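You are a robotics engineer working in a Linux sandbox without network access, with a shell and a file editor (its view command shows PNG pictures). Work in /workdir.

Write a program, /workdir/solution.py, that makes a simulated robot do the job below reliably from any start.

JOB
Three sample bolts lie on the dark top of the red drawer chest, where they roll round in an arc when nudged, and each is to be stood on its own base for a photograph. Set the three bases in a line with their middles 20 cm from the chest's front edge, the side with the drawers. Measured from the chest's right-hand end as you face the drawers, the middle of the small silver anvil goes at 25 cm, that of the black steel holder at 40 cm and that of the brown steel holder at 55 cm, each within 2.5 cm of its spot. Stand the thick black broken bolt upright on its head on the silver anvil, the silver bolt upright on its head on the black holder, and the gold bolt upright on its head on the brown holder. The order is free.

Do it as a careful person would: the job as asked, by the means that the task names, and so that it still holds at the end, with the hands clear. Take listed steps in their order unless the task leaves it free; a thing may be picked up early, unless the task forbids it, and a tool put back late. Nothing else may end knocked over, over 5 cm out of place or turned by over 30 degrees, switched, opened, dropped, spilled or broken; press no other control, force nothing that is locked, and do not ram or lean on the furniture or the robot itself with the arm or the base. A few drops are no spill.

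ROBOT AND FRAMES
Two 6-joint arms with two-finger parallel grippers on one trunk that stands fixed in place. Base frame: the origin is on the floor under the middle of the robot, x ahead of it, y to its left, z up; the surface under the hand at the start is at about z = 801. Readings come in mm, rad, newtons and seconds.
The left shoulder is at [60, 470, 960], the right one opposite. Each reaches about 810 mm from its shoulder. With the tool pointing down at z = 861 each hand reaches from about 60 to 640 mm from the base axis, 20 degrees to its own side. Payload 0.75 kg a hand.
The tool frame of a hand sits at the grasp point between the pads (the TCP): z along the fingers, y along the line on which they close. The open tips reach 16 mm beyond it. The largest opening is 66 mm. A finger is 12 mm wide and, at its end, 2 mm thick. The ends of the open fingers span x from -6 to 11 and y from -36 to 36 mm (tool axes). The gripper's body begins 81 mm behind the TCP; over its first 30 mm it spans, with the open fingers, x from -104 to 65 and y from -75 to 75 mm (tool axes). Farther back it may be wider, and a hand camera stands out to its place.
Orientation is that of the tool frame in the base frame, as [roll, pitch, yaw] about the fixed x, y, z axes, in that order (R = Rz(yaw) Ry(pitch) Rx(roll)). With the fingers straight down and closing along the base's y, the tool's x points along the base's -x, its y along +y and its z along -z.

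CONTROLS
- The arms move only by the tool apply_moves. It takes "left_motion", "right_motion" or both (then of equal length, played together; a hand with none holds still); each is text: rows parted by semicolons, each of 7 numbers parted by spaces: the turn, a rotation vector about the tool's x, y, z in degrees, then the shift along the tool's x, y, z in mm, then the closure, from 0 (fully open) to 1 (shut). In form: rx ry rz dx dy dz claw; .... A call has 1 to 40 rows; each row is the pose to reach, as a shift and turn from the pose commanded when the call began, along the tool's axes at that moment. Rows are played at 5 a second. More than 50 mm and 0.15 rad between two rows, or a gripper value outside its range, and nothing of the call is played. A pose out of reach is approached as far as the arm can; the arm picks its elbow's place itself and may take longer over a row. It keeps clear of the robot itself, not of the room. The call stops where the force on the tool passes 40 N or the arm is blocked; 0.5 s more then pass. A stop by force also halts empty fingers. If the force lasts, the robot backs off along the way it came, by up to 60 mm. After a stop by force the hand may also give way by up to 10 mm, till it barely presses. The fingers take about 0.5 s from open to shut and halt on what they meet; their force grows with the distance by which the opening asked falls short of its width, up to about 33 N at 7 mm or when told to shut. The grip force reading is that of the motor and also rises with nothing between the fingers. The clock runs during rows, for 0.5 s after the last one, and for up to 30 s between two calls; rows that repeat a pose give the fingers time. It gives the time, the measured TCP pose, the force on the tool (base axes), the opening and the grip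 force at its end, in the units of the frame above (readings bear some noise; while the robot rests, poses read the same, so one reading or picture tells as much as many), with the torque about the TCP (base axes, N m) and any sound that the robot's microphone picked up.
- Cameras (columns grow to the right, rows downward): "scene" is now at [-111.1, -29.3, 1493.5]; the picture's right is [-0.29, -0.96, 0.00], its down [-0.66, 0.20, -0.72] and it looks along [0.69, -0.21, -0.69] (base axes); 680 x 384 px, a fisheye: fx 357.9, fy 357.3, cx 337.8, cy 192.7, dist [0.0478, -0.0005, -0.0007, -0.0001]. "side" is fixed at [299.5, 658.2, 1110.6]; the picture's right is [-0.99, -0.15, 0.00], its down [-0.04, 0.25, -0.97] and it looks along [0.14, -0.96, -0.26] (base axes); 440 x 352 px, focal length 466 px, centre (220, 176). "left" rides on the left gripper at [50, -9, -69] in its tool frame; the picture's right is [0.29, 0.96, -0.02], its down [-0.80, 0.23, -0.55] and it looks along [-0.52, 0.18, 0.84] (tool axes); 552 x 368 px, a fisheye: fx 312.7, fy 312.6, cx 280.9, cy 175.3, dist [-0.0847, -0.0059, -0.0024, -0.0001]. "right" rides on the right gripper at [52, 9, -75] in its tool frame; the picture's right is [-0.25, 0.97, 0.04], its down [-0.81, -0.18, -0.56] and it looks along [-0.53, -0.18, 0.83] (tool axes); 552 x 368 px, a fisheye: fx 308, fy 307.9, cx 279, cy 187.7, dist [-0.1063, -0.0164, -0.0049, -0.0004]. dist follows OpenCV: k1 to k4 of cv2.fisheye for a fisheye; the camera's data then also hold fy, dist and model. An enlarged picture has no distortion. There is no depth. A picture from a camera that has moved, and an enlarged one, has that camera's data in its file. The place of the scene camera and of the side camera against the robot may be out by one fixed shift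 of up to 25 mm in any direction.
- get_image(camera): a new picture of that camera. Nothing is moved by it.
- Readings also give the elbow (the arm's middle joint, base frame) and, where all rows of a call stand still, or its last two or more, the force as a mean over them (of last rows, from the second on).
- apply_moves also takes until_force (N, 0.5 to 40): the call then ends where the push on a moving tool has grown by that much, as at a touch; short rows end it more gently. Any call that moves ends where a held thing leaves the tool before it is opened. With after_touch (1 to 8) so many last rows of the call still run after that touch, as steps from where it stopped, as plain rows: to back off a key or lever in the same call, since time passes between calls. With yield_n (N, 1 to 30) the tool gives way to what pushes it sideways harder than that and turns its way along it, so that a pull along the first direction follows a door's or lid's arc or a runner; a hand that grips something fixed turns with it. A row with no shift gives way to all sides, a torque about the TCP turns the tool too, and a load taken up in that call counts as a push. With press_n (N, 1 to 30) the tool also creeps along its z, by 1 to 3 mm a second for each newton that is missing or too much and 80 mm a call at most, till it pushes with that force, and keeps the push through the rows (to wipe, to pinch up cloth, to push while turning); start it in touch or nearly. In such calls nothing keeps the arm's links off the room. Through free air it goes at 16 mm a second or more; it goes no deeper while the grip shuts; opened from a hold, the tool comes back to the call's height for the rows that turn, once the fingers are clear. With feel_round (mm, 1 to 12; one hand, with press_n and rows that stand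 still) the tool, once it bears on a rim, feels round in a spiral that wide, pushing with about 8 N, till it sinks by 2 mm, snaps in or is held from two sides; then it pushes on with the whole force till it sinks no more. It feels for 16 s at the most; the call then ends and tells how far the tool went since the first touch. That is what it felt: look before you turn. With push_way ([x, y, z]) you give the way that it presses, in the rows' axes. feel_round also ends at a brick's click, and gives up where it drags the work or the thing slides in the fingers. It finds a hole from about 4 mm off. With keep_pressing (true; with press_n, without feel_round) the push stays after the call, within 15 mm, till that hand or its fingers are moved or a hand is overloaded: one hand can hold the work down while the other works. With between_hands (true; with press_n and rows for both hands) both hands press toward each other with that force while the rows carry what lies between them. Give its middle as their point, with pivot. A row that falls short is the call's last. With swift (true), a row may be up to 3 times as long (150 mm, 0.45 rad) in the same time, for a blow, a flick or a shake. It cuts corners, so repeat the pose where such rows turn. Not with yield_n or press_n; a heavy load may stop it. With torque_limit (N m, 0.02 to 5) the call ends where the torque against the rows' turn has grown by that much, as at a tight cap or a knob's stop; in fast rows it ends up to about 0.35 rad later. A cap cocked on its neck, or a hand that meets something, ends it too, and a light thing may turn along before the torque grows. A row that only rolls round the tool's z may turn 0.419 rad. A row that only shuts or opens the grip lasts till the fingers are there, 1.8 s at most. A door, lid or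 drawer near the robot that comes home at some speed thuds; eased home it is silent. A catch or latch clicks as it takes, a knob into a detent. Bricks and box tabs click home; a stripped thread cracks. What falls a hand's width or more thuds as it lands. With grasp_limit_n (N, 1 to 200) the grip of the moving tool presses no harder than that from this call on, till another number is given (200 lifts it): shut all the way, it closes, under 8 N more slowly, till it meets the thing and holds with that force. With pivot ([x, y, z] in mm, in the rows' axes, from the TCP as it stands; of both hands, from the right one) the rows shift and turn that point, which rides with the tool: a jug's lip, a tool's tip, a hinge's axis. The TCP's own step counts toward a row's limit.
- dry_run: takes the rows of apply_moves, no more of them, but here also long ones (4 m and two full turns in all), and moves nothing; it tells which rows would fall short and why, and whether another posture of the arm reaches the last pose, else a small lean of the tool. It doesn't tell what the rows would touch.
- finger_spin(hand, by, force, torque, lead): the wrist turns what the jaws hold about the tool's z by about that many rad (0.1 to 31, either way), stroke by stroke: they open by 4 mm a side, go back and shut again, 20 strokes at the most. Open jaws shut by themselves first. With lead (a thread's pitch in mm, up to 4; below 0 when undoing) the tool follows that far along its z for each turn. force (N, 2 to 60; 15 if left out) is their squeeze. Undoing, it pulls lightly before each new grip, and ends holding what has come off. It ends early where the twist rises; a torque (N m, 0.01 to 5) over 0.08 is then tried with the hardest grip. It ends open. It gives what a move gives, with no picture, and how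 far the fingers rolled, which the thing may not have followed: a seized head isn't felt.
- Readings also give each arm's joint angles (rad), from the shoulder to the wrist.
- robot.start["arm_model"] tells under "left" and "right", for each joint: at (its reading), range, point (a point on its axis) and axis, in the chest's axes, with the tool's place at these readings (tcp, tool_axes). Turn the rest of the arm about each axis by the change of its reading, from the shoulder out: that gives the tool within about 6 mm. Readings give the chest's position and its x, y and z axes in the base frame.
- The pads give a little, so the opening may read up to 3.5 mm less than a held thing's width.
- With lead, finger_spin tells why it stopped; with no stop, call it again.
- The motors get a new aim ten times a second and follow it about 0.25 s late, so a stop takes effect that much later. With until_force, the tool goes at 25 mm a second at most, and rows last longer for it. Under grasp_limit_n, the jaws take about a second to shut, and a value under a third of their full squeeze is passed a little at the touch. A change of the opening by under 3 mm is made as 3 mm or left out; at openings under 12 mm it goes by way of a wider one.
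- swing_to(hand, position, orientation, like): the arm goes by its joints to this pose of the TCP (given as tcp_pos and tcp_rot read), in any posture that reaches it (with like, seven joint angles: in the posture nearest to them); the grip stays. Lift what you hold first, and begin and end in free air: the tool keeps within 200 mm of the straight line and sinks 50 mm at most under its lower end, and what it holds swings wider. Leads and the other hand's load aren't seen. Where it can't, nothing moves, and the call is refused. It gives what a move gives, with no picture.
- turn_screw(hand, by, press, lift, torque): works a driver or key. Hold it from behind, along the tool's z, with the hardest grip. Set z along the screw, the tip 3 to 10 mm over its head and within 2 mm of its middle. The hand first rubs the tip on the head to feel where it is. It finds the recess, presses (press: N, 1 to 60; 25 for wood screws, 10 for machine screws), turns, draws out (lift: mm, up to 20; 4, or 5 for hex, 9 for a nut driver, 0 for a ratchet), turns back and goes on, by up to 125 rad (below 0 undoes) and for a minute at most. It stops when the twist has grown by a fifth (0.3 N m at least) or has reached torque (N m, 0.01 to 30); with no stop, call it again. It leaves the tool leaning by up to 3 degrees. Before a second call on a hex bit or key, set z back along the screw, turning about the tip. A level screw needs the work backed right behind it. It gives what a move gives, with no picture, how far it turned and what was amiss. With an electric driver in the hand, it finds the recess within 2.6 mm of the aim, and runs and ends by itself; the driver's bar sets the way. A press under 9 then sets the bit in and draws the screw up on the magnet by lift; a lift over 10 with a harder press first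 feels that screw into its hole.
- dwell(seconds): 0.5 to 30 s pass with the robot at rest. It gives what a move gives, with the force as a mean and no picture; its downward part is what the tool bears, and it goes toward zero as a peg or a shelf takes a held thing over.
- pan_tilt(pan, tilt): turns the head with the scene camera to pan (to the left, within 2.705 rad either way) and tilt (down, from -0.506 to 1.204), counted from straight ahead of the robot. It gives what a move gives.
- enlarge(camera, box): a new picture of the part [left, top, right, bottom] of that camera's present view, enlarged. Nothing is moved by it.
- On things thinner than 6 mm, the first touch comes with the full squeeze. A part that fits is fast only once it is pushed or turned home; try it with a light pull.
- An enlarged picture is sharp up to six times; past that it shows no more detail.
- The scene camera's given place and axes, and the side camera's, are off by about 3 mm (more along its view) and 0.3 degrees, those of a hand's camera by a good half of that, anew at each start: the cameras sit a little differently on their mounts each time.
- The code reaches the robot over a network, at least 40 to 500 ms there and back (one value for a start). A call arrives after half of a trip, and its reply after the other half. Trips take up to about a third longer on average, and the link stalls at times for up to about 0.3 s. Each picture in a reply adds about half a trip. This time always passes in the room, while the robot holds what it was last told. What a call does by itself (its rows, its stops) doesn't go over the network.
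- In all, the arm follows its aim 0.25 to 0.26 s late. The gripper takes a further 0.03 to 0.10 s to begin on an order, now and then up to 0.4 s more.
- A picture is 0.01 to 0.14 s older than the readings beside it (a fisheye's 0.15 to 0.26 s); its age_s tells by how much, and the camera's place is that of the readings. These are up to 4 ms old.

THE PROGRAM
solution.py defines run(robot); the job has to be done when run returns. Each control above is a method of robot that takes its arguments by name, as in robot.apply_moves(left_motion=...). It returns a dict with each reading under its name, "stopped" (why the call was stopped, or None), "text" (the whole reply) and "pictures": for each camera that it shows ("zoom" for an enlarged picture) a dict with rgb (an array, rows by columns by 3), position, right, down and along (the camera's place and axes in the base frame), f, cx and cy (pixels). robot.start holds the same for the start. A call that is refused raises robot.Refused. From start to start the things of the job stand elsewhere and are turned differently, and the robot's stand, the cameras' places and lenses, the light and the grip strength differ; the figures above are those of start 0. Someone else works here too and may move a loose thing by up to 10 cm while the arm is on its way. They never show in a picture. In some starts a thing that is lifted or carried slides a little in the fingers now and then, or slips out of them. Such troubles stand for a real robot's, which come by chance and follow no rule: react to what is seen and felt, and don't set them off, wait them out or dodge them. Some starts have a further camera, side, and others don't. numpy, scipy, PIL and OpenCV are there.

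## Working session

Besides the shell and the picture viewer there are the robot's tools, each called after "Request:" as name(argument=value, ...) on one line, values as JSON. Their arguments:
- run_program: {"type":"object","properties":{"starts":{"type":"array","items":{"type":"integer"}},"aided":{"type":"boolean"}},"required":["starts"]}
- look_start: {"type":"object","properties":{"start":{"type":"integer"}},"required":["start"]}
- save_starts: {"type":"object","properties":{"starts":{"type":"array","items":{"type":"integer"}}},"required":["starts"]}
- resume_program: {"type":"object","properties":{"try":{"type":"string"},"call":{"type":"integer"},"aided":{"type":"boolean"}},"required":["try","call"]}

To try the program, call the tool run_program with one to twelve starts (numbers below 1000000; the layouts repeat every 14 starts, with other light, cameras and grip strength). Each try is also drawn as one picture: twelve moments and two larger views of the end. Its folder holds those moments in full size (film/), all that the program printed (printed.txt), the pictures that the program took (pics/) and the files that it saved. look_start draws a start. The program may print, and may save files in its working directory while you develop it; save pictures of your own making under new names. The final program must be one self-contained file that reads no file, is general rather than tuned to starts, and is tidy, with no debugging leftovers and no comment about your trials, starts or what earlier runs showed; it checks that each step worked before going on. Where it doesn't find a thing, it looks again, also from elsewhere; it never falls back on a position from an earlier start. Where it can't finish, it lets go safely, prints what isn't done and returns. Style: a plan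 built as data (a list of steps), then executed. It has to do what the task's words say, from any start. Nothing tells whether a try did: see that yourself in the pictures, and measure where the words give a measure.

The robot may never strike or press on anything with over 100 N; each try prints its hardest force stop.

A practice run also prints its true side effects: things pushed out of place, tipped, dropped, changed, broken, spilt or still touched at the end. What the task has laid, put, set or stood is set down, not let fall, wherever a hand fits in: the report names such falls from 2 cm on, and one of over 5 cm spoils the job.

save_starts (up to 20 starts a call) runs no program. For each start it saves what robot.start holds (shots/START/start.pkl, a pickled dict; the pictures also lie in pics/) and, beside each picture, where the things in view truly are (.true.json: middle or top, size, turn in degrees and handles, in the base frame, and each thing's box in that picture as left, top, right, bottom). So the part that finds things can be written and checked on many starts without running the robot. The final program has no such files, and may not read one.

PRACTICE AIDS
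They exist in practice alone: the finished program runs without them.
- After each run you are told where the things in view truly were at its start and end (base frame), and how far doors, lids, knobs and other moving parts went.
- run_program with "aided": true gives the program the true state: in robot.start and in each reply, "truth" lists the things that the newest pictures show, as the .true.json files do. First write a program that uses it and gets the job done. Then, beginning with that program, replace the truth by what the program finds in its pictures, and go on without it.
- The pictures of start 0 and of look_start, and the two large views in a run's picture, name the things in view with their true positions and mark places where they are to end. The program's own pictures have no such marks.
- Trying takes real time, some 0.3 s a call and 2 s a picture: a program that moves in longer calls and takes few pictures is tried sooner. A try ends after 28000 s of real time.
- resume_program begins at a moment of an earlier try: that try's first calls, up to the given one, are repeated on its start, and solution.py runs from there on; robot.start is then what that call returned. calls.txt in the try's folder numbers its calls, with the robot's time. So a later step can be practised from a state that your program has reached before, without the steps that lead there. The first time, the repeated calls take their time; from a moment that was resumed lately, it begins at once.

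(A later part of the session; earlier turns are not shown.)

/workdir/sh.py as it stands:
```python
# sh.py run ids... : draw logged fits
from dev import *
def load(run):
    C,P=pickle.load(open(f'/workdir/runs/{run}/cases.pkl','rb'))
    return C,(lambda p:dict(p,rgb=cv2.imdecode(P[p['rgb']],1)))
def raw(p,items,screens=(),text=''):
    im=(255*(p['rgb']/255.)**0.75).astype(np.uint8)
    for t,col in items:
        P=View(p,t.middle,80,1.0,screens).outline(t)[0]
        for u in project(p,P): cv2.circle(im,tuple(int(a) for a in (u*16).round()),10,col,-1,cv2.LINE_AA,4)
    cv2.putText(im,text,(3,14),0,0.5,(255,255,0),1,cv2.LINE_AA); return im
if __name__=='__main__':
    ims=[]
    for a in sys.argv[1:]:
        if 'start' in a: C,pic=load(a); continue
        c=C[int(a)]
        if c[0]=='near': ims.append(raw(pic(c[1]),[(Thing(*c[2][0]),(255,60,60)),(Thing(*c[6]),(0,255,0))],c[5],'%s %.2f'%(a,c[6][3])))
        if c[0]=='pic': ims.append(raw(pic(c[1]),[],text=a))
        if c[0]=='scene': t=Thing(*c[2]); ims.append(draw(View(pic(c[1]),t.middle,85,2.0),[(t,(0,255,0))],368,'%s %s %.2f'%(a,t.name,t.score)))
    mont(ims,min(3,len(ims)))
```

```bash
cd /workdir && W=175 ./lg 026_start203 0 460 'fit#|##|load at|grip 0|survey' | sed 's/ anvil 0[^b]*//; s/ broke 0.*//' | head -100
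```

```text
118.8 surveyblack 0.69 [227 443 26]
118.8 ## move the black holder to a handier place
154.1 fit#44 sight black holder reach 48 score 0.11 d [18.3 -14.9 21.6] rot [0.2 0.1 0.9]
154.1 fit#45 sight black holder reach 80 score 0.10 d [12. -10. 29.] rot [0.6 -0.6 0.7]
154.1 ## the right hand does not see the black holder where it was
161.5 surveyblack 0.70 [226 442 26]
161.5 ## move the black holder to a handier place
173.8 fit#62 sight black holder reach 48 score 0.08 d [8.4 24.3 22.9] rot [-0.9 0.7 -1.3]
173.8 fit#63 sight black holder reach 80 score 0.08 d [3.2 19.8 27.6] rot [-1.5 1.5 -1.8]
173.8 ## the right hand does not see the black holder where it was
181.3 surveyblack 0.71 [226 442 26]
181.3 ## move the black holder to a handier place
194.3 fit#80 sight black holder reach 48 score 0.02 d [1.3 -1.2 1.4] rot [-0. -0. -0.1]
194.3 fit#81 sight black holder reach 80 score 0.09 d [5.6 22.6 25.7] rot [-1.4 1.1 -3.]
194.3 ## the right hand does not see the black holder where it was
201.9 surveyblack 0.70 [226 443 26]
201.9 ## move the black holder to a handier place
215.9 fit#99 sight black holder reach 48 score 0.48 d [-2. -21.2 7.9] rot [-2.5 4.8 3.1]
215.9 ## the right hand cannot go straight on
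223.2 surveyblack 0.70 [226 442 26]
223.2 ## move the black holder to a handier place
238.3 fit#120 sight black holder reach 48 score 0.61 d [0.7 -20.1 5.3] rot [-0.4 2.2 4.5]
242.0 fit#126 sight black holder reach 20 score 0.68 d [-0.3 -1.8 2.] rot [0.4 -0.5 -0.]
244.9 fit#131 sight black holder reach 12 score 0.64 d [-0.4 -1.3 -1.2] rot [0.1 -0.1 0.1]
247.7 fit#136 sight black holder reach 10 score 0.64 d [0. -2.3 0.5] rot [-0.1 0.1 -0.]
249.4 grip 0.0 43.5 22.5 moved [0.4 0. 0.3]
253.3 ## the right arm stopped: stopped in row 5 (right hand): the held thing left the tool; the commanded pose is now the measured one
254.5 ## the right arm stopped: stopped in row 1 (right hand): the held thing left the tool; the commanded pose is now the measured one
256.7 ## the right hand cannot go straight on
271.7 surveyblack 0.68 [210 430 25]
271.7 ## move the black holder to a handier place
289.4 fit#172 sight black holder reach 48 score 0.61 d [-5.3 4.7 1.3] rot [-2.2 3.4 0.7]
292.7 fit#177 sight black holder reach 20 score 0.66 d [0.1 -2.3 -4.5] rot [3.7 -5. 0.6]
296.9 fit#183 sight black holder reach 20 score 0.68 d [0.1 -0.3 1.3] rot [0. -0.1 -0.1]
299.7 fit#188 sight black holder reach 12 score 0.65 d [1.5 1.1 0.5] rot [1.1 -1.3 0.7]
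302.6 fit#193 sight black holder reach 10 score 0.78 d [1.2 -0.5 -0.5] rot [-2.1 2.5 -1.2]
308.1 fit#201 sight black holder reach 10 score 0.70 d [-0.4 1.1 -0.2] rot [0.1 0. 0.4]
309.8 grip 0.0 43.5 23.2 moved [1.4 -1.3 1.2]
313.1 ## the right arm stopped: stopped in row 5 (right hand): the held thing left the tool; the commanded pose is now the measured one
314.3 grip 0.0 0.0 15.9 moved [0. 0. 0.]
321.0 surveyblack 0.71 [197 415 25]
321.0 ## move the black holder to a handier place
337.8 fit#231 sight black holder reach 48 score 0.79 d [-2.9 4.3 -1.6] rot [-0.3 0.7 1.]
341.4 fit#236 sight black holder reach 20 score 0.69 d [0.1 -0.4 0.] rot [1.7 -2.4 0.1]
345.2 fit#242 sight black holder reach 12 score 0.71 d [0.9 0.4 1.8] rot [0.5 -0.9 -0.4]
348.9 fit#248 sight black holder reach 10 score 0.71 d [0.8 -0.1 -1.3] rot [-1.8 2.6 0.]
351.4 fit#253 sight black holder reach 10 score 0.76 d [0.5 -0.1 0.3] rot [-0. 0.1 0.2]
353.1 grip 0.0 43.5 22.7 moved [1.2 0.4 -0.2]
356.5 ## the right arm stopped: stopped in row 5 (right hand): the held thing left the tool; the commanded pose is now the measured one
357.8 grip 0.0 0.0 15.8 moved [0. 0. 0.]
364.5 surveyblack 0.70 [184 403 25]
364.5 ## move the black holder to a handier place
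381.5 fit#285 sight black holder reach 48 score 0.82 d [-1. 3. -0.2] rot [-0.2 0.4 0.4]
385.0 fit#290 sight black holder reach 20 score 0.69 d [-0.3 -0.9 -0.7] rot [1.5 -2.1 0.2]
391.1 fit#298 sight black holder reach 12 score 0.85 d [0.8 0.5 -0.7] rot [-1.4 1.9 -0.2]
395.0 fit#304 sight black holder reach 10 score 0.76 d [-0.2 -0.2 0.6] rot [0. 0.1 0.4]
396.8 grip 0.0 43.5 22.9 moved [-0. 0.4 1.2]
400.7 fit#311 held black holder reach 13 score 0.75 d [0.7 -0.6 -0.5] rot [0.8 0.1 -0.3]
400.7 load at 8.8 [0.8 -0.6 1.4] slant -29.4 side 0.4 w 43.5
406.8 fit#318 held black holder reach 13 score 0.72 d [-0.3 0. -1.4] rot [0.5 0.3 -1.5]
406.8 load at 8.8 [1.5 -0.2 2.6] slant -29.7 side -0.9 w 43.5
425.1 surveyblack 0.64 [67 182 25] d[0.1 3. 0.]
425.1 ## set the black holder on its spot
432.3 fit#345 sight black holder reach 48 score 0.59 d [-0.9 2.8 -2.6] rot [-0.2 2.3 0.1]
436.1 fit#350 sight black holder reach 20 score 0.65 d [-1.2 -0.3 0.8] rot [-0. -0.9 -0.6]
439.1 fit#355 sight black holder reach 12 score 0.68 d [-1.2 -0.1 0.2] rot [-0.1 0.9 -0.2]
442.0 fit#360 sight black holder reach 10 score 0.73 d [-1. -0.4 0.3] rot [-0.1 -0.1 -0.5]
444.0 grip 0.0 32.6 22.7 moved [-0.2 -0.3 -0.8]
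447.9 fit#367 held black holder reach 13 score 0.70 d [0.4 -1.3 0.6] rot [0.7 -0.7 -0.6]
447.9 load at 34.0 [0.4 -0.9 -1.1] slant 20.7 side -0.9 w 32.6
454.3 fit#374 held black holder reach 13 score 0.66 d [-0.2 0.3 0.4] rot [-0. -0.1 0.1]
454.3 load at 33.7 [0.6 -0.6 -1.5] slant 20.8 side -0.8 w 32.6
```

```bash
cd /workdir && W=170 ./lg 026_start203 247 272 'glide|grip|##|swing' | head -24; W=170 ./lg 026_start203 351 358 'glide|grip|##|swing'; W=170 ./lg 026_start203 395 401 'glide|grip|##|swing';  python sh.py 026_start203 44 136 201 253 304 311
```

```text
249.4 grip 0.0 43.5 22.5 moved [0.4 0. 0.3]
250.6 glide r by [-12.8 -12.6 0.] miss [1.1 1. 0.9] [0.3 -0.2 -0.2] z 827.4 lead [2 -31 8 6 -4 -6] F [15.2, 15.1, -1.1]
253.3 ## the right arm stopped: stopped in row 5 (right hand): the held thing left the tool; the commanded pose is now the measured one
254.5 ## the right arm stopped: stopped in row 1 (right hand): the held thing left the tool; the commanded pose is now the measured one
256.7 glide r by [0. 0. 60.] miss [-2.9 -1.3 -21.1] [-1. 1.3 0.2] z 898.8 lead [0 -26 -15 -7 13 5] F [0.2, 0.2, -8.7]
256.7 ## the right hand cannot go straight on
258.3 swing r [533.5 -28.7 901.7] [0.69, 0.61, 1.41, 0.44, 0.38, -2.38] miss [-1.9 0.1 -16.5] lead [-3 -54 9 19 -13 -3]
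259.8 swing r [535.7 -31.4 901.2] [0.7, 0.58, 1.53, 1.07, 0.15, -1.75] miss [0.9 -2.2 0.4] lead [2 -51 5 51 -6 -41]
261.4 swing r [534.5 -32.8 898.9] [0.79, 0.59, 1.55, 1.7, -0.15, -1.12] miss [-1.2 -0.6 2.] lead [3 -23 3 -26 -8 38]
262.8 swing r [532. -31. 897.6] [0.82, 0.61, 1.44, 2.33, -0.33, -0.49] miss [1.1 -1.4 8.7] lead [2 -8 -11 3 -3 4]
264.3 swing r [529.3 -26.8 898.8] [0.78, 0.65, 1.25, 2.96, -0.57, 0.14] miss [0.1 0.6 0.7] lead [-2 -8 -9 0 -2 13]
265.8 swing r [487.6 -120.1 921.7] [0.72, 0.3, 1.87, 2.37, -0.17, 0.09] miss [0.3 0.3 -7.2] lead [-4 -44 4 14 8 -20]
267.3 swing r [438.7 -214.3 950.1] [0.49, -0.02, 2.28, 1.77, 0.23, 0.05] miss [0.8 0.3 5.1] lead [-1 -35 8 23 3 -26]
268.7 swing r [399.7 -299.3 973.4] [0.15, -0.24, 2.39, 1.18, 0.63, 0.01] miss [-0.6 1.8 2.8] lead [-1 -30 1 -12 1 7]
270.2 swing r [355.9 -385.2 996.] [-0.09, -0.39, 2.28, 0.59, 1.03, -0.04] miss [-1.1 -1.2 -0.5] lead [-1 -23 -15 -7 6 -1]
271.7 swing r [309.1 -471.8 1014.3] [-0.08, -0.38, 2.09, 0.0, 1.43, -0.08] miss [0.3 0.3 1.2] lead [2 2 -15 -7 8 -2]
271.7 ## move the black holder to a handier place
353.1 grip 0.0 43.5 22.7 moved [1.2 0.4 -0.2]
354.3 glide r by [-11.5 -10.9 0.] miss [-0.5 0.2 0.] [0.2 -0.1 0.1] z 832.2 lead [-1 -53 -6 -3 0 2] F [19.6, 18.1, -4.8]
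356.5 ## the right arm stopped: stopped in row 5 (right hand): the held thing left the tool; the commanded pose is now the measured one
357.8 grip 0.0 0.0 15.8 moved [0. 0. 0.]
396.8 grip 0.0 43.5 22.9 moved [-0. 0.4 1.2]
398.4 glide r by [0. 0. 30.] miss [-2.6 -1.4 -12.7] [-0.5 0.9 -0.1] z 850.9 lead [2 -66 -14 -3 0 0] F [0.4, 0.3, -13.0]
399.6 glide r by [2.6 1.4 12.7] miss [0.2 0.6 -0.1] [-0.2 0.2 0.1] z 863.5 lead [2 -73 -2 -6 -11 3] F [0.4, 0.6, -12.3]
```

View /workdir/m1.png

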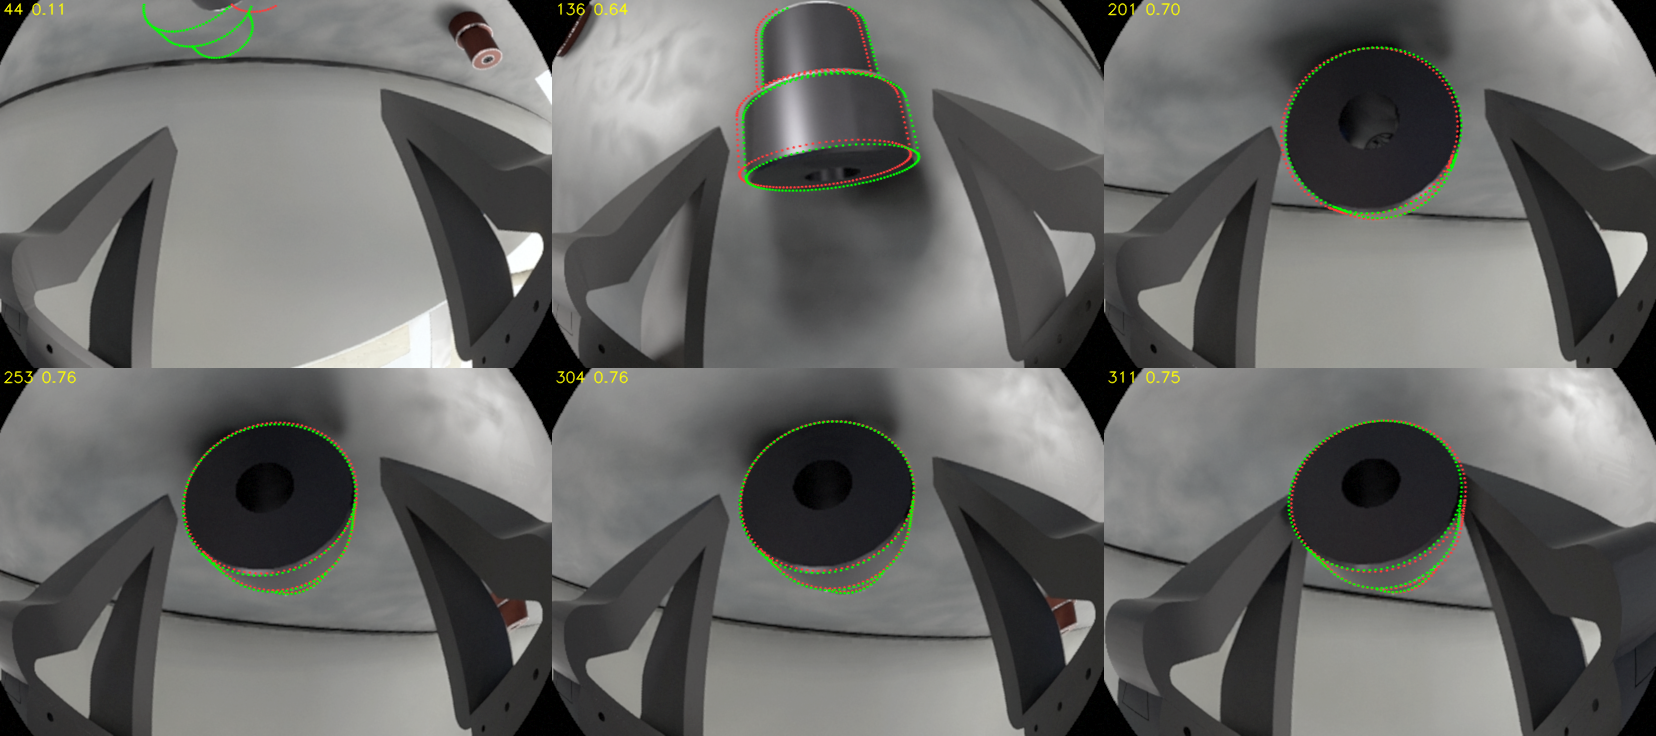

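```bash
cd /workdir && ls && wc -l src/* && cat build.sh && cat ed.py
```

```text
__pycache__
build.sh
debug_tail.py
dev.py
dump.py
e1.py
e2.py
e3.py
e4.py
e5.py
e6.py
e7.py
ed.py
expS.py
explib.py
firsts.pkl
handfits.pkl
hardseeds
kin.py
lg
loaded.pkl
m1.png
m2.png
mont.py
old
pics
refs
rep
replay.py
rests.pkl
runs
scenA.py
scenC.py
scenD.py
sh.py
sh2.py
sh3.py
shots
sim.out
sim.py
solution.py
src
start0
swings.pkl
t1.py
t10.py
t11.py
t12.py
t13.py
t14.py
t15.py
t16.py
t16a.out
t16b.out
t17.py
t18.py
t19.py
t2.py
t20.py
t21.py
t22.py
t23.py
t24.py
t25.py
t26.py
t26a.out
t26b.out
t27.py
t28.py
t29.py
t3.py
t30.py
t31.py
t32.py
t33.py
t34.py
t35.py
t36.py
t37.py
t38.py
t38a.py
t39.py
t4.py
t5.py
t6.py
t7.py
t8.py
t9.py
w203a.pkl
worlds.pkl
   95 src/a_head.py
  160 src/b_shapes.py
  247 src/c_pictures.py
  193 src/d_world.py
  325 src/e_arm.py
  261 src/f_plan.py
  291 src/g_steps.py
 1572 total
#!/bin/bash
cd /workdir; cat src/*.py "$@" > solution.py; python -m py_compile solution.py && wc -l solution.py
def sub(f,a,b):
    f=f if '/' in f else 'src/'+f
    s=open(f).read(); assert s.count(a)==1,(f,a,s.count(a)); open(f,'w').write(s.replace(a,b))
def cut(f,a,z,b):
    f=f if '/' in f else 'src/'+f
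    s=open(f).read(); i=s.index(a); j=s.index(z,i) if z else len(s); open(f,'w').write(s[:i]+b+s[j:])
```

```bash
cd /workdir && cat src/a_head.py src/b_shapes.py src/e_arm.py
```

```text
"""Set three bases in a line on the drawer chest and stand a bolt on its head on each.

Lengths are in mm.  A pose is a 4 x 4 matrix.  A thing's z axis runs from its foot
(a bolt's head) to its top.
"""
import functools
import itertools
from collections import Counter, namedtuple

import cv2
import numpy as np
from scipy import ndimage, optimize
from scipy.spatial import ConvexHull
from scipy.spatial.transform import Rotation

# The job: each base's spot (from the chest's front edge, from its right end), each bolt's base.
SPOT_OF = {"anvil": (200, 250), "black holder": (200, 400), "brown holder": (200, 550)}
BASE_OF = {"broken bolt": "anvil", "silver bolt": "black holder", "gold bolt": "brown holder"}

TOP = 800.0     # the height given to the chest's top; cameras and hands are measured against it
UP = np.array([0.0, 0.0, 1.0])


class Setback(Exception):
    """A step cannot go on as it was planned."""


class Refusal(Setback):
    """The robot did not begin a move."""


def attempt(action, *arguments):
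    """Do something, and tell whether it went through."""
    try:
        action(*arguments)
    except Setback as setback:
        print(setback)
        return False
    return True


# ---------------------------------------------------------------- geometry

def unit(v):
    return v / (np.linalg.norm(v, axis=-1, keepdims=True) + 1e-12)


def pose(position=(0, 0, 0), axes=np.eye(3)):
    result = np.eye(4)
    result[:3, :3], result[:3, 3] = axes, position
    return result


def inverse(p):
    return pose(-p[:3, :3].T @ p[:3, 3], p[:3, :3].T)


def apply(p, points):
    return np.asarray(points, float) @ p[:3, :3].T + p[:3, 3]


def spin(vector):
    return cv2.Rodrigues(np.asarray(vector, float))[0]


def spin_vector(axes):
    return Rotation.from_matrix(axes).as_rotvec()


def turn(axis, degrees):
    return spin(np.radians(degrees) * np.eye(3)["xyz".index(axis)])


def turn_between(a, b):
    """The shortest turn that takes direction a to direction b."""
    cross = np.cross(a, b)
    return spin(unit(cross) * np.arctan2(np.linalg.norm(cross), a @ b))


def angle(a, b):
    return np.degrees(np.arccos(np.clip(a @ b, -1, 1)))


def heading(v):
    return np.degrees(np.arctan2(v[1], v[0]))


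def shifted(p, by):
    return pose(p[:3, 3] + by, p[:3, :3])


def turned_about(point, axes):
    return pose(point - axes @ point, axes)


# ---------------------------------------------------------------- shapes

def hidden_by(planes, points, eye):
    """Which points lie behind a convex solid, given as rows [normal, offset]."""
    height = points @ planes[:, :3].T - planes[:, 3] + 0.05
    rate = (eye - points) @ planes[:, :3].T
    cross = -height / np.where(np.abs(rate) < 1e-9, 1e-9, rate)
    enter = np.where(rate < 0, cross, 0).max(axis=1)
    leave = np.where(rate >= 0, cross, 1).min(axis=1)
    return enter < leave


class Shape:
    """A foot and a post, each convex and turned or six-sided, with sample points on the edges.

    A part is (sides, rings).  A ring is (radius, height, weight of its edge, mark),
    where mark says that the face after the ring is a bright, bare rim.
    """

    def __init__(self, *parts):
        rows, self.solids, self.drums = [], [], []
        for index, (sides, rings) in enumerate(parts):
            rings = np.array(rings, float)
            around = np.arange(sides + 1) * 2 * np.pi / sides
            radial = np.c_[np.cos(around), np.sin(around), 0 * around]
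            corners = rings[:, 0, None, None] * radial + rings[:, 1, None, None] * UP
            along = np.diff(corners, axis=1)
            rising = np.diff(corners[:, :-1] + along / 2, axis=0)
            cap = np.tile(UP, (1, sides, 1))
            normals = np.vstack([-cap, unit(np.cross(along[1:], rising)), cap])
            for i, j in itertools.product(range(len(rings)), range(sides)):
                bright = np.zeros(6)
                if rings[i, 3]:
                    bright = np.r_[unit(rising[i, j]), normals[i + 1, j]]
                elif i and rings[i - 1, 3]:
                    bright = np.r_[-unit(rising[i - 1, j]), normals[i, j]]
                edges = [(along[i, j], normals[i, j], rings[i, 2], bright)]
                if i + 1 < len(rings) and rings[i + 1, 1] - rings[i, 1] > 3:
                    edges.append((corners[i + 1, j] - corners[i, j], normals[i + 1, j - 1],
                                  0.7 * (sides == 6), np.zeros(6)))
                for step, other, weight, mark in edges:
                    count = max(1, round(np.linalg.norm(step) / 1.5))
                    rows += [np.r_[corners[i, j] + step * (k + 0.5) / count, unit(step),
                                   normals[i + 1, j], other, mark, weight, index]
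                             for k in range(count)]
            anchors = np.vstack([corners[:1, :-1], corners[:, :-1]])
            planes = np.dstack([normals, (normals * anchors).sum(axis=2)]).reshape(-1, 4)
            self.solids.append(np.unique(planes.round(4), axis=0))
            self.drums.append((rings[:, 0].max(), rings[0, 1], rings[-1, 1]))
        self.samples = np.array(rows)
        (radius, _, self.foot_height), (self.post_radius, _, self.length) = self.drums
        self.foot_radius = radius * np.cos(np.pi / parts[0][0])
        self.lying_tilt = 90 + np.degrees(np.arctan2(self.foot_radius - self.post_radius,
                                                     self.length - self.foot_height))

    def edges(self, eye):
        """Points, tangents, ways to the bright side and weights of the edges in view."""
        s = self.samples
        sight = eye - s[:, :3]
        front_a = (sight * s[:, 6:9]).sum(axis=1) > 0
        front_b = (sight * s[:, 9:12]).sum(axis=1) > 0
        is_ring = np.abs(s[:, 5]) < 0.1
        weight = np.where((front_a != front_b) & ~is_ring, 1.0, s[:, 18] * (front_a | front_b))
        s, weight = s[weight > 0], weight[weight > 0]
        for index, planes in enumerate(self.solids):
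            others = s[:, 19] != index
            weight[others] *= ~hidden_by(planes, s[others, :3], eye)
        s, weight = s[weight > 0], weight[weight > 0]
        rim_seen = (unit(eye - s[:, :3]) * s[:, 15:18]).sum(axis=1) > 0.25
        return s[:, :3], s[:, 3:6], s[:, 12:15] * rim_seen[:, None], weight


def anvil_shape(foot, step, post, height, bevel):
    return Shape((36, [(foot, 0.3, 0.7, 0), (foot, step - bevel, 0.7, 0),
                       (foot - bevel, step, 0.5, 0)]),
                 (24, [(post, step, 0.5, 0), (post, height - bevel, 0.7, 0),
                       (post - bevel, height, 0.7, 0)]))


def holder_shape(foot, step, post, height, bevel, bore):
    return Shape((36, [(foot, 0.3, 1, 0), (foot, step - bevel, 0.6, 1),
                       (foot - bevel, step, 0.6, 0)]),
                 (36, [(post, step, 0, 0), (post, height - bevel, 0.6, 1),
                       (post - bevel, height, 0.6, 0), (bore + bevel, height, 0.6, 1),
                       (bore, height, 0.3, 0)]))


def bolt_shape(flats, head, shank, length):
    corner = flats / np.sqrt(3)
    return Shape((6, [(corner, 0.05 * head, 1, 0), (corner, 0.97 * head, 1, 0)]),
                 (24, [(shank, head, 0.3, 0), (shank, length - 0.5, 1, 0)]))


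SHAPES = {
    "anvil": anvil_shape(20.0, 20.0, 9.5, 45.0, 1.4),
    "black holder": holder_shape(23.0, 18.0, 17.0, 48.0, 1.0, 7.5),
    "brown holder": holder_shape(25.0, 15.0, 20.0, 40.0, 1.0, 7.5),
    "broken bolt": bolt_shape(36.0, 15.0, 11.85, 81.0),
    "silver bolt": bolt_shape(30.0, 12.5, 10.0, 72.5),
    "gold bolt": bolt_shape(30.0, 12.5, 10.0, 72.5),
}
KILOS = {"anvil": 0.25, "black holder": 0.38, "brown holder": 0.42,
         "broken bolt": 0.37, "silver bolt": 0.22, "gold bolt": 0.22}


def box_points(low, high, spacing):
    """A grid of points on the faces of a box."""
    lines = [np.linspace(a, b, 2 + int(abs(b - a) / spacing)) for a, b in zip(low, high)]
    points = np.array(list(itertools.product(*lines)))
    return points[((points == low) | (points == high)).any(axis=1)]


class Thing(namedtuple("Thing", "name place size score", defaults=(pose(), 1.0, 0.0))):
    """A base or bolt at a pose; score tells how well that matched a picture."""

    shape = property(lambda self: SHAPES[self.name])
    is_bolt = property(lambda self: self.name in BASE_OF)
    foot = property(lambda self: self.place[:3, 3])
    axis = property(lambda self: self.place[:3, 2])
    top = property(lambda self: self.foot + self.axis * self.size * self.shape.length)
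    middle = property(lambda self: (self.foot + self.top) / 2)
    upright = property(lambda self: self.axis[2] > 0.9)

    def at(self, place):
        return self._replace(place=place)

    def moved(self, by):
        return self.at(shifted(self.place, by))

    def rolls(self):
        """The thing as it is and, where that shows, rolled about its axis."""
        return [self.at(self.place @ pose(axes=turn("z", roll)))
                for roll in ((0, -20, 20) if self.is_bolt else (0,))]

    def solids(self):
        """Its convex parts, each as rows [normal, offset]."""
        return [np.c_[normals, self.size * planes[:, 3] + normals @ self.foot]
                for planes in self.shape.solids
                for normals in [planes[:, :3] @ self.place[:3, :3].T]]

    def skin(self):
        """Points all over its surface."""
        around = np.arange(8) * np.pi / 4
        return apply(self.place, self.size * np.vstack([
            np.c_[radius * np.cos(around), radius * np.sin(around), height + 0 * around]
            for radius, low, high in self.shape.drums for height in np.linspace(low, high, 4)]))

    def distance(self, points):
        x, y, z = apply(inverse(self.place), points).T / self.size
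        return self.size * np.min([
            np.hypot(np.maximum(np.hypot(x, y) - radius, 0), z - np.clip(z, low, high))
            for radius, low, high in self.shape.drums], axis=0)

    def resting(self, tilt, yaw):
        """The thing on the chest's top, its middle over the origin; at tilt 0 it stands."""
        shape, axes = self.shape, turn("y", tilt) @ turn("z", 30)
        out, _, up = self.size * axes[:, 2]
        foot = [-out * shape.length / 2, 0,
                out * shape.foot_radius - min(up, 0) * shape.foot_height]
        return self.at(pose(UP * TOP, turn("z", yaw)) @ pose(foot, axes))


# ---------------------------------------------------------------- an arm and its hand

UPPER_ARM, FOREARM, HAND, CRANK = 305.9, 300.0, 200.0, np.arctan2(60, 300)
JOINTS_FROM = np.array([-3.0, -1.76, 0.5, -3.0, -1.78, -3.0])
JOINTS_TO = np.array([3.0, 1.17, 3.05, 3.0, 2.15, 3.0])
SLACK = np.array([4, 20, 10, 5, 8, 4]) / 1000   # rad that a joint's friction swallows, at least
LIKELY_ERRORS = np.array([1, 1, 1.5, 3, 3, 3, 12, 12, 12])  # joints (degrees), shoulder (mm)
ARM_KILOS, HAND_KILOS = 0.81, 0.38              # as if they hung at the wrist and at the fingertips
MOST_MOMENT = 880.0                             # kg mm that the shoulder lifts with ease
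OPEN, EMPTY = 66.0, 8.0                         # the widest opening; shut on nothing below this
PADS = np.array([3.0, 0.0, 7.0])                # where a gripped thing's axis runs, in the tool
FINGER = ((16, -5, 11, 3), (-45, -26, 26, 27), (-70, -28, 28, 30))  # z, x from, x to, thickness
BODY = np.vstack([box_points(low, high, 18) for low, high in (
    ((-30, -75, -105), (22, 75, -70)), ((-104, -25, -150), (-40, 25, -100)),
    ((38, -28, -90), (66, 28, -60)), ((-38, -38, -240), (38, 38, -110)))])


def finger_corners(width):
    """The corners of both fingers' cross-sections, in the tool frame."""
    return np.array([[[(x, side * (width / 2 + y), z) for x in xs for y in (0, thickness)]
                      for z, *xs, thickness in FINGER] for side in (-1, 1)])


def hand_points(width):
    corners = finger_corners(width)
    return np.vstack([BODY, np.linspace(corners[:, 0], corners[:, 1], 7).reshape(-1, 3)])


def backed(tool, distance):
    return shifted(tool, -distance * tool[:3, 2])


# At these joint readings a known thing was seen so in the tool frame, so far from where expected.
Sighting = namedtuple("Sighting", "joints thing seen surprise")


class Arm:
    """One arm.  Its poses are in the world model: the readings, corrected by what it sees.

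    The joints' offsets are fitted to the latest sighting and to those that a grip has proven;
    shift and twist take up what they leave of the latest one.
    """

    def __init__(self, robot, world, side):
        self.robot, self.world, self.side = robot, world, side
        self.sign = sign = 1 if side == "right" else -1
        self.signs = np.array([sign, 1, 1, sign, 1, sign])
        self.shoulder = np.array([60.0, -470.0 * sign, 960.0])
        self.proven, self.offsets, self.shift, self.twist = [], np.zeros(6), np.zeros(3), pose()
        self.opening, self.load = OPEN, None
        self.read(robot.start)
        self.ordered, self.rising, self.leads = self.joints, np.zeros(6, int), np.zeros((2, 6))
        self.rest = self.solve(pose([300, -490 * sign, 1020], turn("y", 180)), np.zeros(6))

    # Kinematics

    def as_read(self, q):
        plane, upper, fore = spin(UP * q[0]), q[1] + CRANK, q[1] + q[2]
        wrist = self.shoulder + plane @ [UPPER_ARM * np.sin(upper) + FOREARM * np.sin(fore), 0,
                                         UPPER_ARM * np.cos(upper) + FOREARM * np.cos(fore)]
        axes = plane @ spin([0, fore, 0]) @ spin(UP * q[3]) @ spin([0, q[4], 0]) @ spin(UP * q[5])
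        return pose(wrist + HAND * axes[:, 2], axes)

    def tool_at(self, joints):
        return shifted(self.as_read(joints + self.offsets) @ self.twist, self.shift)

    tool = property(lambda self: self.tool_at(self.joints))
    held = property(lambda self: self.load.at(self.tool @ self.load.place))

    def solutions(self, tool):
        """The joint angles that give a pose, with the wrist bent either way."""
        tool = shifted(tool, -self.shift) @ self.twist.T
        x, y, z = backed(tool, HAND)[:3, 3] - self.shoulder
        span = np.sqrt(x * x + y * y + z * z)
        if span > 600 or np.hypot(x, y) < 110:
            return []
        upper, fore = np.arctan2(np.hypot(x, y), z) + [-1, 1] * np.arccos(
            [(span ** 2 + a * a - b * b) / (2 * a * span)
             for a, b in ((UPPER_ARM, FOREARM), (FOREARM, UPPER_ARM))])
        arm = np.arctan2(y, x), upper - CRANK, fore - upper + CRANK
        m = (spin(UP * arm[0]) @ spin([0, fore, 0])).T @ tool[:3, :3]
        both = [np.array([*arm, np.arctan2(s * m[1, 2], s * m[0, 2]),
                          s * np.arctan2(np.hypot(*m[2, :2]), m[2, 2]),
                          np.arctan2(s * m[2, 1], -s * m[2, 0])]) - self.offsets for s in (1, -1)]
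        return [q for q in both if (q > JOINTS_FROM).all() and (q < JOINTS_TO).all()]

    def solve(self, tool, near):
        return min(self.solutions(tool), key=lambda q: np.abs(q - near).sum(), default=None)

    def line(self, joints, goal, pace):
        """The joint angles along a straight way, or None where the arm cannot follow it."""
        start, path = self.tool_at(joints), [joints]
        shift, twist = goal[:3, 3] - start[:3, 3], spin_vector(goal[:3, :3] @ start[:3, :3].T)
        count = 1 + int(max(np.linalg.norm(shift), 250 * np.linalg.norm(twist)) / pace)
        for part in np.arange(1, count + 1) / count:
            q = self.solve(pose(start[:3, 3] + part * shift, spin(part * twist) @ start[:3, :3]),
                           path[-1])
            if q is None or abs(q[4]) < 0.1 or np.abs(q - path[-1]).max() > 0.02 * pace:
                return None
            path.append(q)
        return path

    def leg(self, start, end):
        """Stops between two postures, with the fingertips on a line and the wrist always bent."""
        count = 2 + int(np.abs(end - start).max() / 0.7)
        stops = np.linspace(start, end, count)[1:]
        stops[:, 4] = np.copysign(np.maximum(np.abs(stops[:, 4]), 0.15), stops[:, 4])
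        tips = np.linspace(self.as_read(start)[:3, 3], self.as_read(end)[:3, 3], count)[1:]
        for (q, tip), _ in itertools.product(zip(stops, tips), range(4)):
            now = self.as_read(q)[:3, 3]
            slopes = [1000 * (self.as_read(q + nudge)[:3, 3] - now)
                      for nudge in np.eye(3, 6) / 1000]
            q[:3] += np.clip(np.linalg.pinv(slopes).T @ (tip - now), -0.2, 0.2)
        return list(np.clip(stops, JOINTS_FROM, JOINTS_TO))

    def haul(self, joints, thing):
        """How much nearer than in this posture a thing must be for the shoulder to lift it."""
        tool, kilos = self.as_read(joints), HAND_KILOS + KILOS[thing.name] * thing.size ** 3
        tip, wrist = [(self.shoulder - p[:3, 3]) * [1, 1, 0] for p in (tool, backed(tool, HAND))]
        moment = ARM_KILOS * np.linalg.norm(wrist) + kilos * tip @ unit(wrist)
        return unit(wrist) * max(0, moment - MOST_MOMENT) / (ARM_KILOS + kilos)

    def room(self, joints, things):
        """How far the hand and its load are from the top, the board and the things."""
        tool = self.tool_at(joints)
        points = apply(tool, hand_points(self.width))
        if self.load:
            points = np.vstack([points, apply(tool, self.load.skin())])
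        return min(self.world.distance(points, things).min(), 1.6 * (points[:, 2].min() - TOP))

    def route(self, end):
        """Postures to swing through to reach the given one, no higher than is needed."""
        things, ends = list(self.world.things.values()), (self.joints, end)
        tools, rooms = [self.tool_at(q) for q in ends], [self.room(q, things) for q in ends]
        routes = []
        for rise, inward in itertools.product((0, 20, 50, 90, 140, 200), (0, 0.6)):
            height = min(tool[2, 3] for tool in tools) + rise
            vias = [self.solve(shifted(tool, [-inward * rise * (tool[0, 3] > 420), 0,
                                              max(0, height - tool[2, 3])]), q)
                    for tool, q in zip(tools, ends)]
            if any(via is None for via in vias):
                continue
            stops, spare = [self.joints], np.inf
            for via in (*vias, end):
                stops += self.leg(stops[-1], via)
            for a, b in zip(stops, stops[1:]):
                for q in np.linspace(a, b, 2 + int(np.abs(b - a).max() / 0.06)):
                    tip = self.tool_at(q)[:3, 3]
                    wanted = min(30, *[room - 3 + 0.15 * np.linalg.norm(tip - tool[:3, 3])
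                                       for room, tool in zip(rooms, tools)])
                    spare = min(spare, self.room(q, things) / max(wanted, 2))
            routes.append((spare, stops[1:]))
            if spare >= 1:
                break
        spare, stops = max(routes, key=lambda route: route[0], default=(0, None))
        if spare < 0.5:
            raise Setback(f"the {self.side} hand has no free way")
        return stops

    # Moving

    def read(self, reply):
        self.reading = pose(reply[f"{self.side}_tcp_pos"],
                            Rotation.from_euler("xyz", reply[f"{self.side}_tcp_rot"]).as_matrix())
        self.joints = np.delete(reply[f"{self.side}_joint angles"], 2) * self.signs
        self.width = reply[f"{self.side}_width"]

    def led(self, start, end):
        """What to order so that the joints, which trail by their friction, arrive at end."""
        self.rising = np.where(np.abs(end - start) > 0.0012, end > start, self.rising)
        if self.load and np.linalg.norm(self.haul(end, self.load)) > 25:
            self.rising[1] = 1      # an overtaxed shoulder can only give way
        return end + self.leads[self.rising, range(6)]

    def send(self, ordered, control, **arguments):
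        """Make a call, see that it went as ordered, and learn how far the joints trail."""
        before = self.joints
        try:
            reply = control(**arguments)
        except self.robot.Refused as refusal:
            raise Refusal(f"the {self.side} arm refused a move: {refusal}") from refusal
        self.read(reply)
        if reply["stopped"] or "out of reach" in reply["text"]:
            self.ordered, self.leads = self.joints, np.zeros((2, 6))
            raise Setback(f"the {self.side} arm stopped: {reply['stopped'] or 'out of reach'}")
        self.ordered, lead = ordered, np.clip(ordered - self.joints, -8 * SLACK, 8 * SLACK)
        if np.abs(self.joints - before).max() > 0.3:
            self.leads = np.array([lead - SLACK, lead + SLACK])
        self.leads = np.array([np.minimum(self.leads[0], lead), np.maximum(self.leads[1], lead)])
        self.leads[self.rising, range(6)] = lead

    def play(self, postures):
        """Send joint postures as rows."""
        for first in range(0, len(postures), 40):
            part, origin = postures[first:first + 40], inverse(self.as_read(self.ordered))
            rows = [[*np.degrees(spin_vector(step[:3, :3])), *step[:3, 3], 1 - self.opening / OPEN]
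                    for step in (origin @ self.as_read(q) for q in part)]
            text = "; ".join(" ".join(f"{value:.4f}" for value in row) for row in rows)
            self.send(part[-1], self.robot.apply_moves, **{f"{self.side}_motion": text})

    def swing(self, joints, halvings=2):
        """Go by the joints to a posture; a swing that is refused is made in two halves."""
        ordered = self.led(self.joints, joints)
        tool = self.as_read(ordered)
        try:
            self.send(ordered, self.robot.swing_to, hand=self.side, position=tool[:3, 3].tolist(),
                      orientation=Rotation.from_matrix(tool[:3, :3]).as_euler("xyz").tolist(),
                      like=np.insert(ordered * self.signs, 2, 0).tolist())
        except Refusal:
            if not halvings:
                raise
            for stop in ((self.joints + joints) / 2, joints):
                self.swing(stop, halvings - 1)

    def travel(self, joints):
        if joints is None:
            raise Setback(f"the {self.side} hand does not reach")
        for stop in self.route(joints):
            if np.abs(stop - self.joints).max() > 0.03:
                self.swing(stop)

    def glide(self, goal, pace=10):
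        path = self.line(self.joints, goal, pace)
        if path is None:
            raise Setback(f"the {self.side} hand cannot go straight on")
        self.play([self.led(a, b) for a, b in zip(path, path[1:] + path[-1:])])

    def miss(self, goal):
        """How far the tool is from a pose, in mm, with a degree counted as one."""
        change = inverse(self.tool) @ goal
        return max(np.linalg.norm(change[:3, 3]),
                   np.degrees(np.linalg.norm(spin_vector(change[:3, :3]))))

    def settle(self, goal, tolerance, tries=4):
        for _ in range(tries):
            if self.miss(goal) > tolerance:
                self.glide(goal)

    def grip(self, opening):
        self.opening = min(opening, OPEN)
        self.play([self.ordered] * 3)

    def still_holds(self):
        """Feel whether there is a load; one that has gone is noted as fallen."""
        if self.load:
            attempt(self.grip, 0)
            if self.width < EMPTY:
                self.world.fallen.add(self.load.name)
                self.load = None
        return self.load is not None

    # Seeing

    def picture(self):
        self.send(self.ordered, self.robot.dwell, seconds=0.5)
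        picture = self.robot.get_image(camera=self.side)["pictures"][self.side]
        return carried(picture, self.tool @ inverse(self.reading))

    def screens(self):
        return [ConvexHull(apply(self.tool, corners.reshape(-1, 3))).equations * [1, 1, 1, -1]
                for corners in finger_corners(self.width - 2)]

    def see_load(self, picture, screens=()):
        """See how the held thing sits in the fingers."""
        held, tool, pads = self.held, self.tool, apply(self.tool, PADS)
        if self.width < EMPTY:
            raise Setback(f"the {held.name} is no longer in the {self.side} hand")
        for reach, most in ((13, 16), (30, 48)):
            variants = [held.at(turned_about(pads, spin(tool[:3, 1] * swivel)) @ held.place)
                        for swivel in np.radians(sorted(range(-most, most + 1, 8), key=abs))]
            fit = find_near(picture, variants, reach, freedoms((3, 3, 3), (3, 3, 3)), screens)
            if fit.score > SURE:
                self.load = fit.at(inverse(tool) @ fit.place)
                return
        raise Setback(f"the {held.name} is not seen in the {self.side} hand")

    def see_resting(self, base):
        """Correct the arm by where the scene camera shows its load on a base.

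        Gives whether the load was seen, and the base as it was seen.
        """
        held = self.held.moved(UP * (base.top - self.held.foot))
        self.world.face(OUTLOOKS[0])
        picture = self.world.close_up(held.foot)
        view = View(picture, held.middle, 70, 2.0, self.screens())
        load = view.refine(find_resting(view, [held], 18), freedoms((4, 4, 0), (2, 2, 5)))
        if load.score > SURE:
            self.correct(Sighting(self.joints, load, self.load, 0))
        view = View(picture, base.middle, 70, 2.0, self.screens() + self.held.solids())
        fit = find_resting(view, [base], 30)
        return load.score > SURE, fit if fit.score > SURE else base

    def sight(self, picture, thing, reach):
        """The sighting of a thing up to reach mm from where it is expected, or None."""
        screens = self.screens() + (self.held.solids() if self.load else [])
        tilt = min(4, reach / 8)
        ways = freedoms([reach / 3] * 3, [tilt, tilt, 5 * thing.is_bolt], axes=thing.place[:3, :3])
        fit = find_near(picture, thing.rolls(), reach, ways, screens)
        surprise = np.linalg.norm(fit.middle - thing.middle)
        if fit.score < SURE or surprise > 1.3 * reach or angle(fit.axis, thing.axis) > 12:
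            return None
        return Sighting(self.joints, thing, fit.at(inverse(self.tool) @ fit.place), surprise)

    def misfits(self, errors, sightings):
        """How ill joint offsets (6, in degrees) and a shift (3) agree with the sightings."""
        rows = [errors / LIKELY_ERRORS]
        for joints, thing, seen, _ in sightings:
            tool = shifted(self.as_read(joints + np.radians(errors[:6])), errors[6:])
            seen = seen.at(tool @ seen.place)
            rows += [(seen.middle - thing.middle) / 3, np.degrees(seen.axis - thing.axis)]
        return np.concatenate(rows)

    def correct(self, latest=None):
        """Make the arm's model agree with the proven sightings, and wholly with the latest."""
        sightings = self.proven + ([latest] if latest else [])
        errors = optimize.least_squares(self.misfits, np.zeros(9), args=[sightings],
                                        loss="soft_l1", f_scale=2).x
        self.offsets, self.shift, self.twist = np.radians(errors[:6]), errors[6:], pose()
        if latest:
            joints, thing, seen, _ = latest
            tool = self.as_read(joints + self.offsets)
            self.twist = pose(axes=turn_between(seen.axis, thing.axis @ tool[:3, :3]))
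            self.shift = thing.middle - apply(tool @ self.twist, seen.middle)
```

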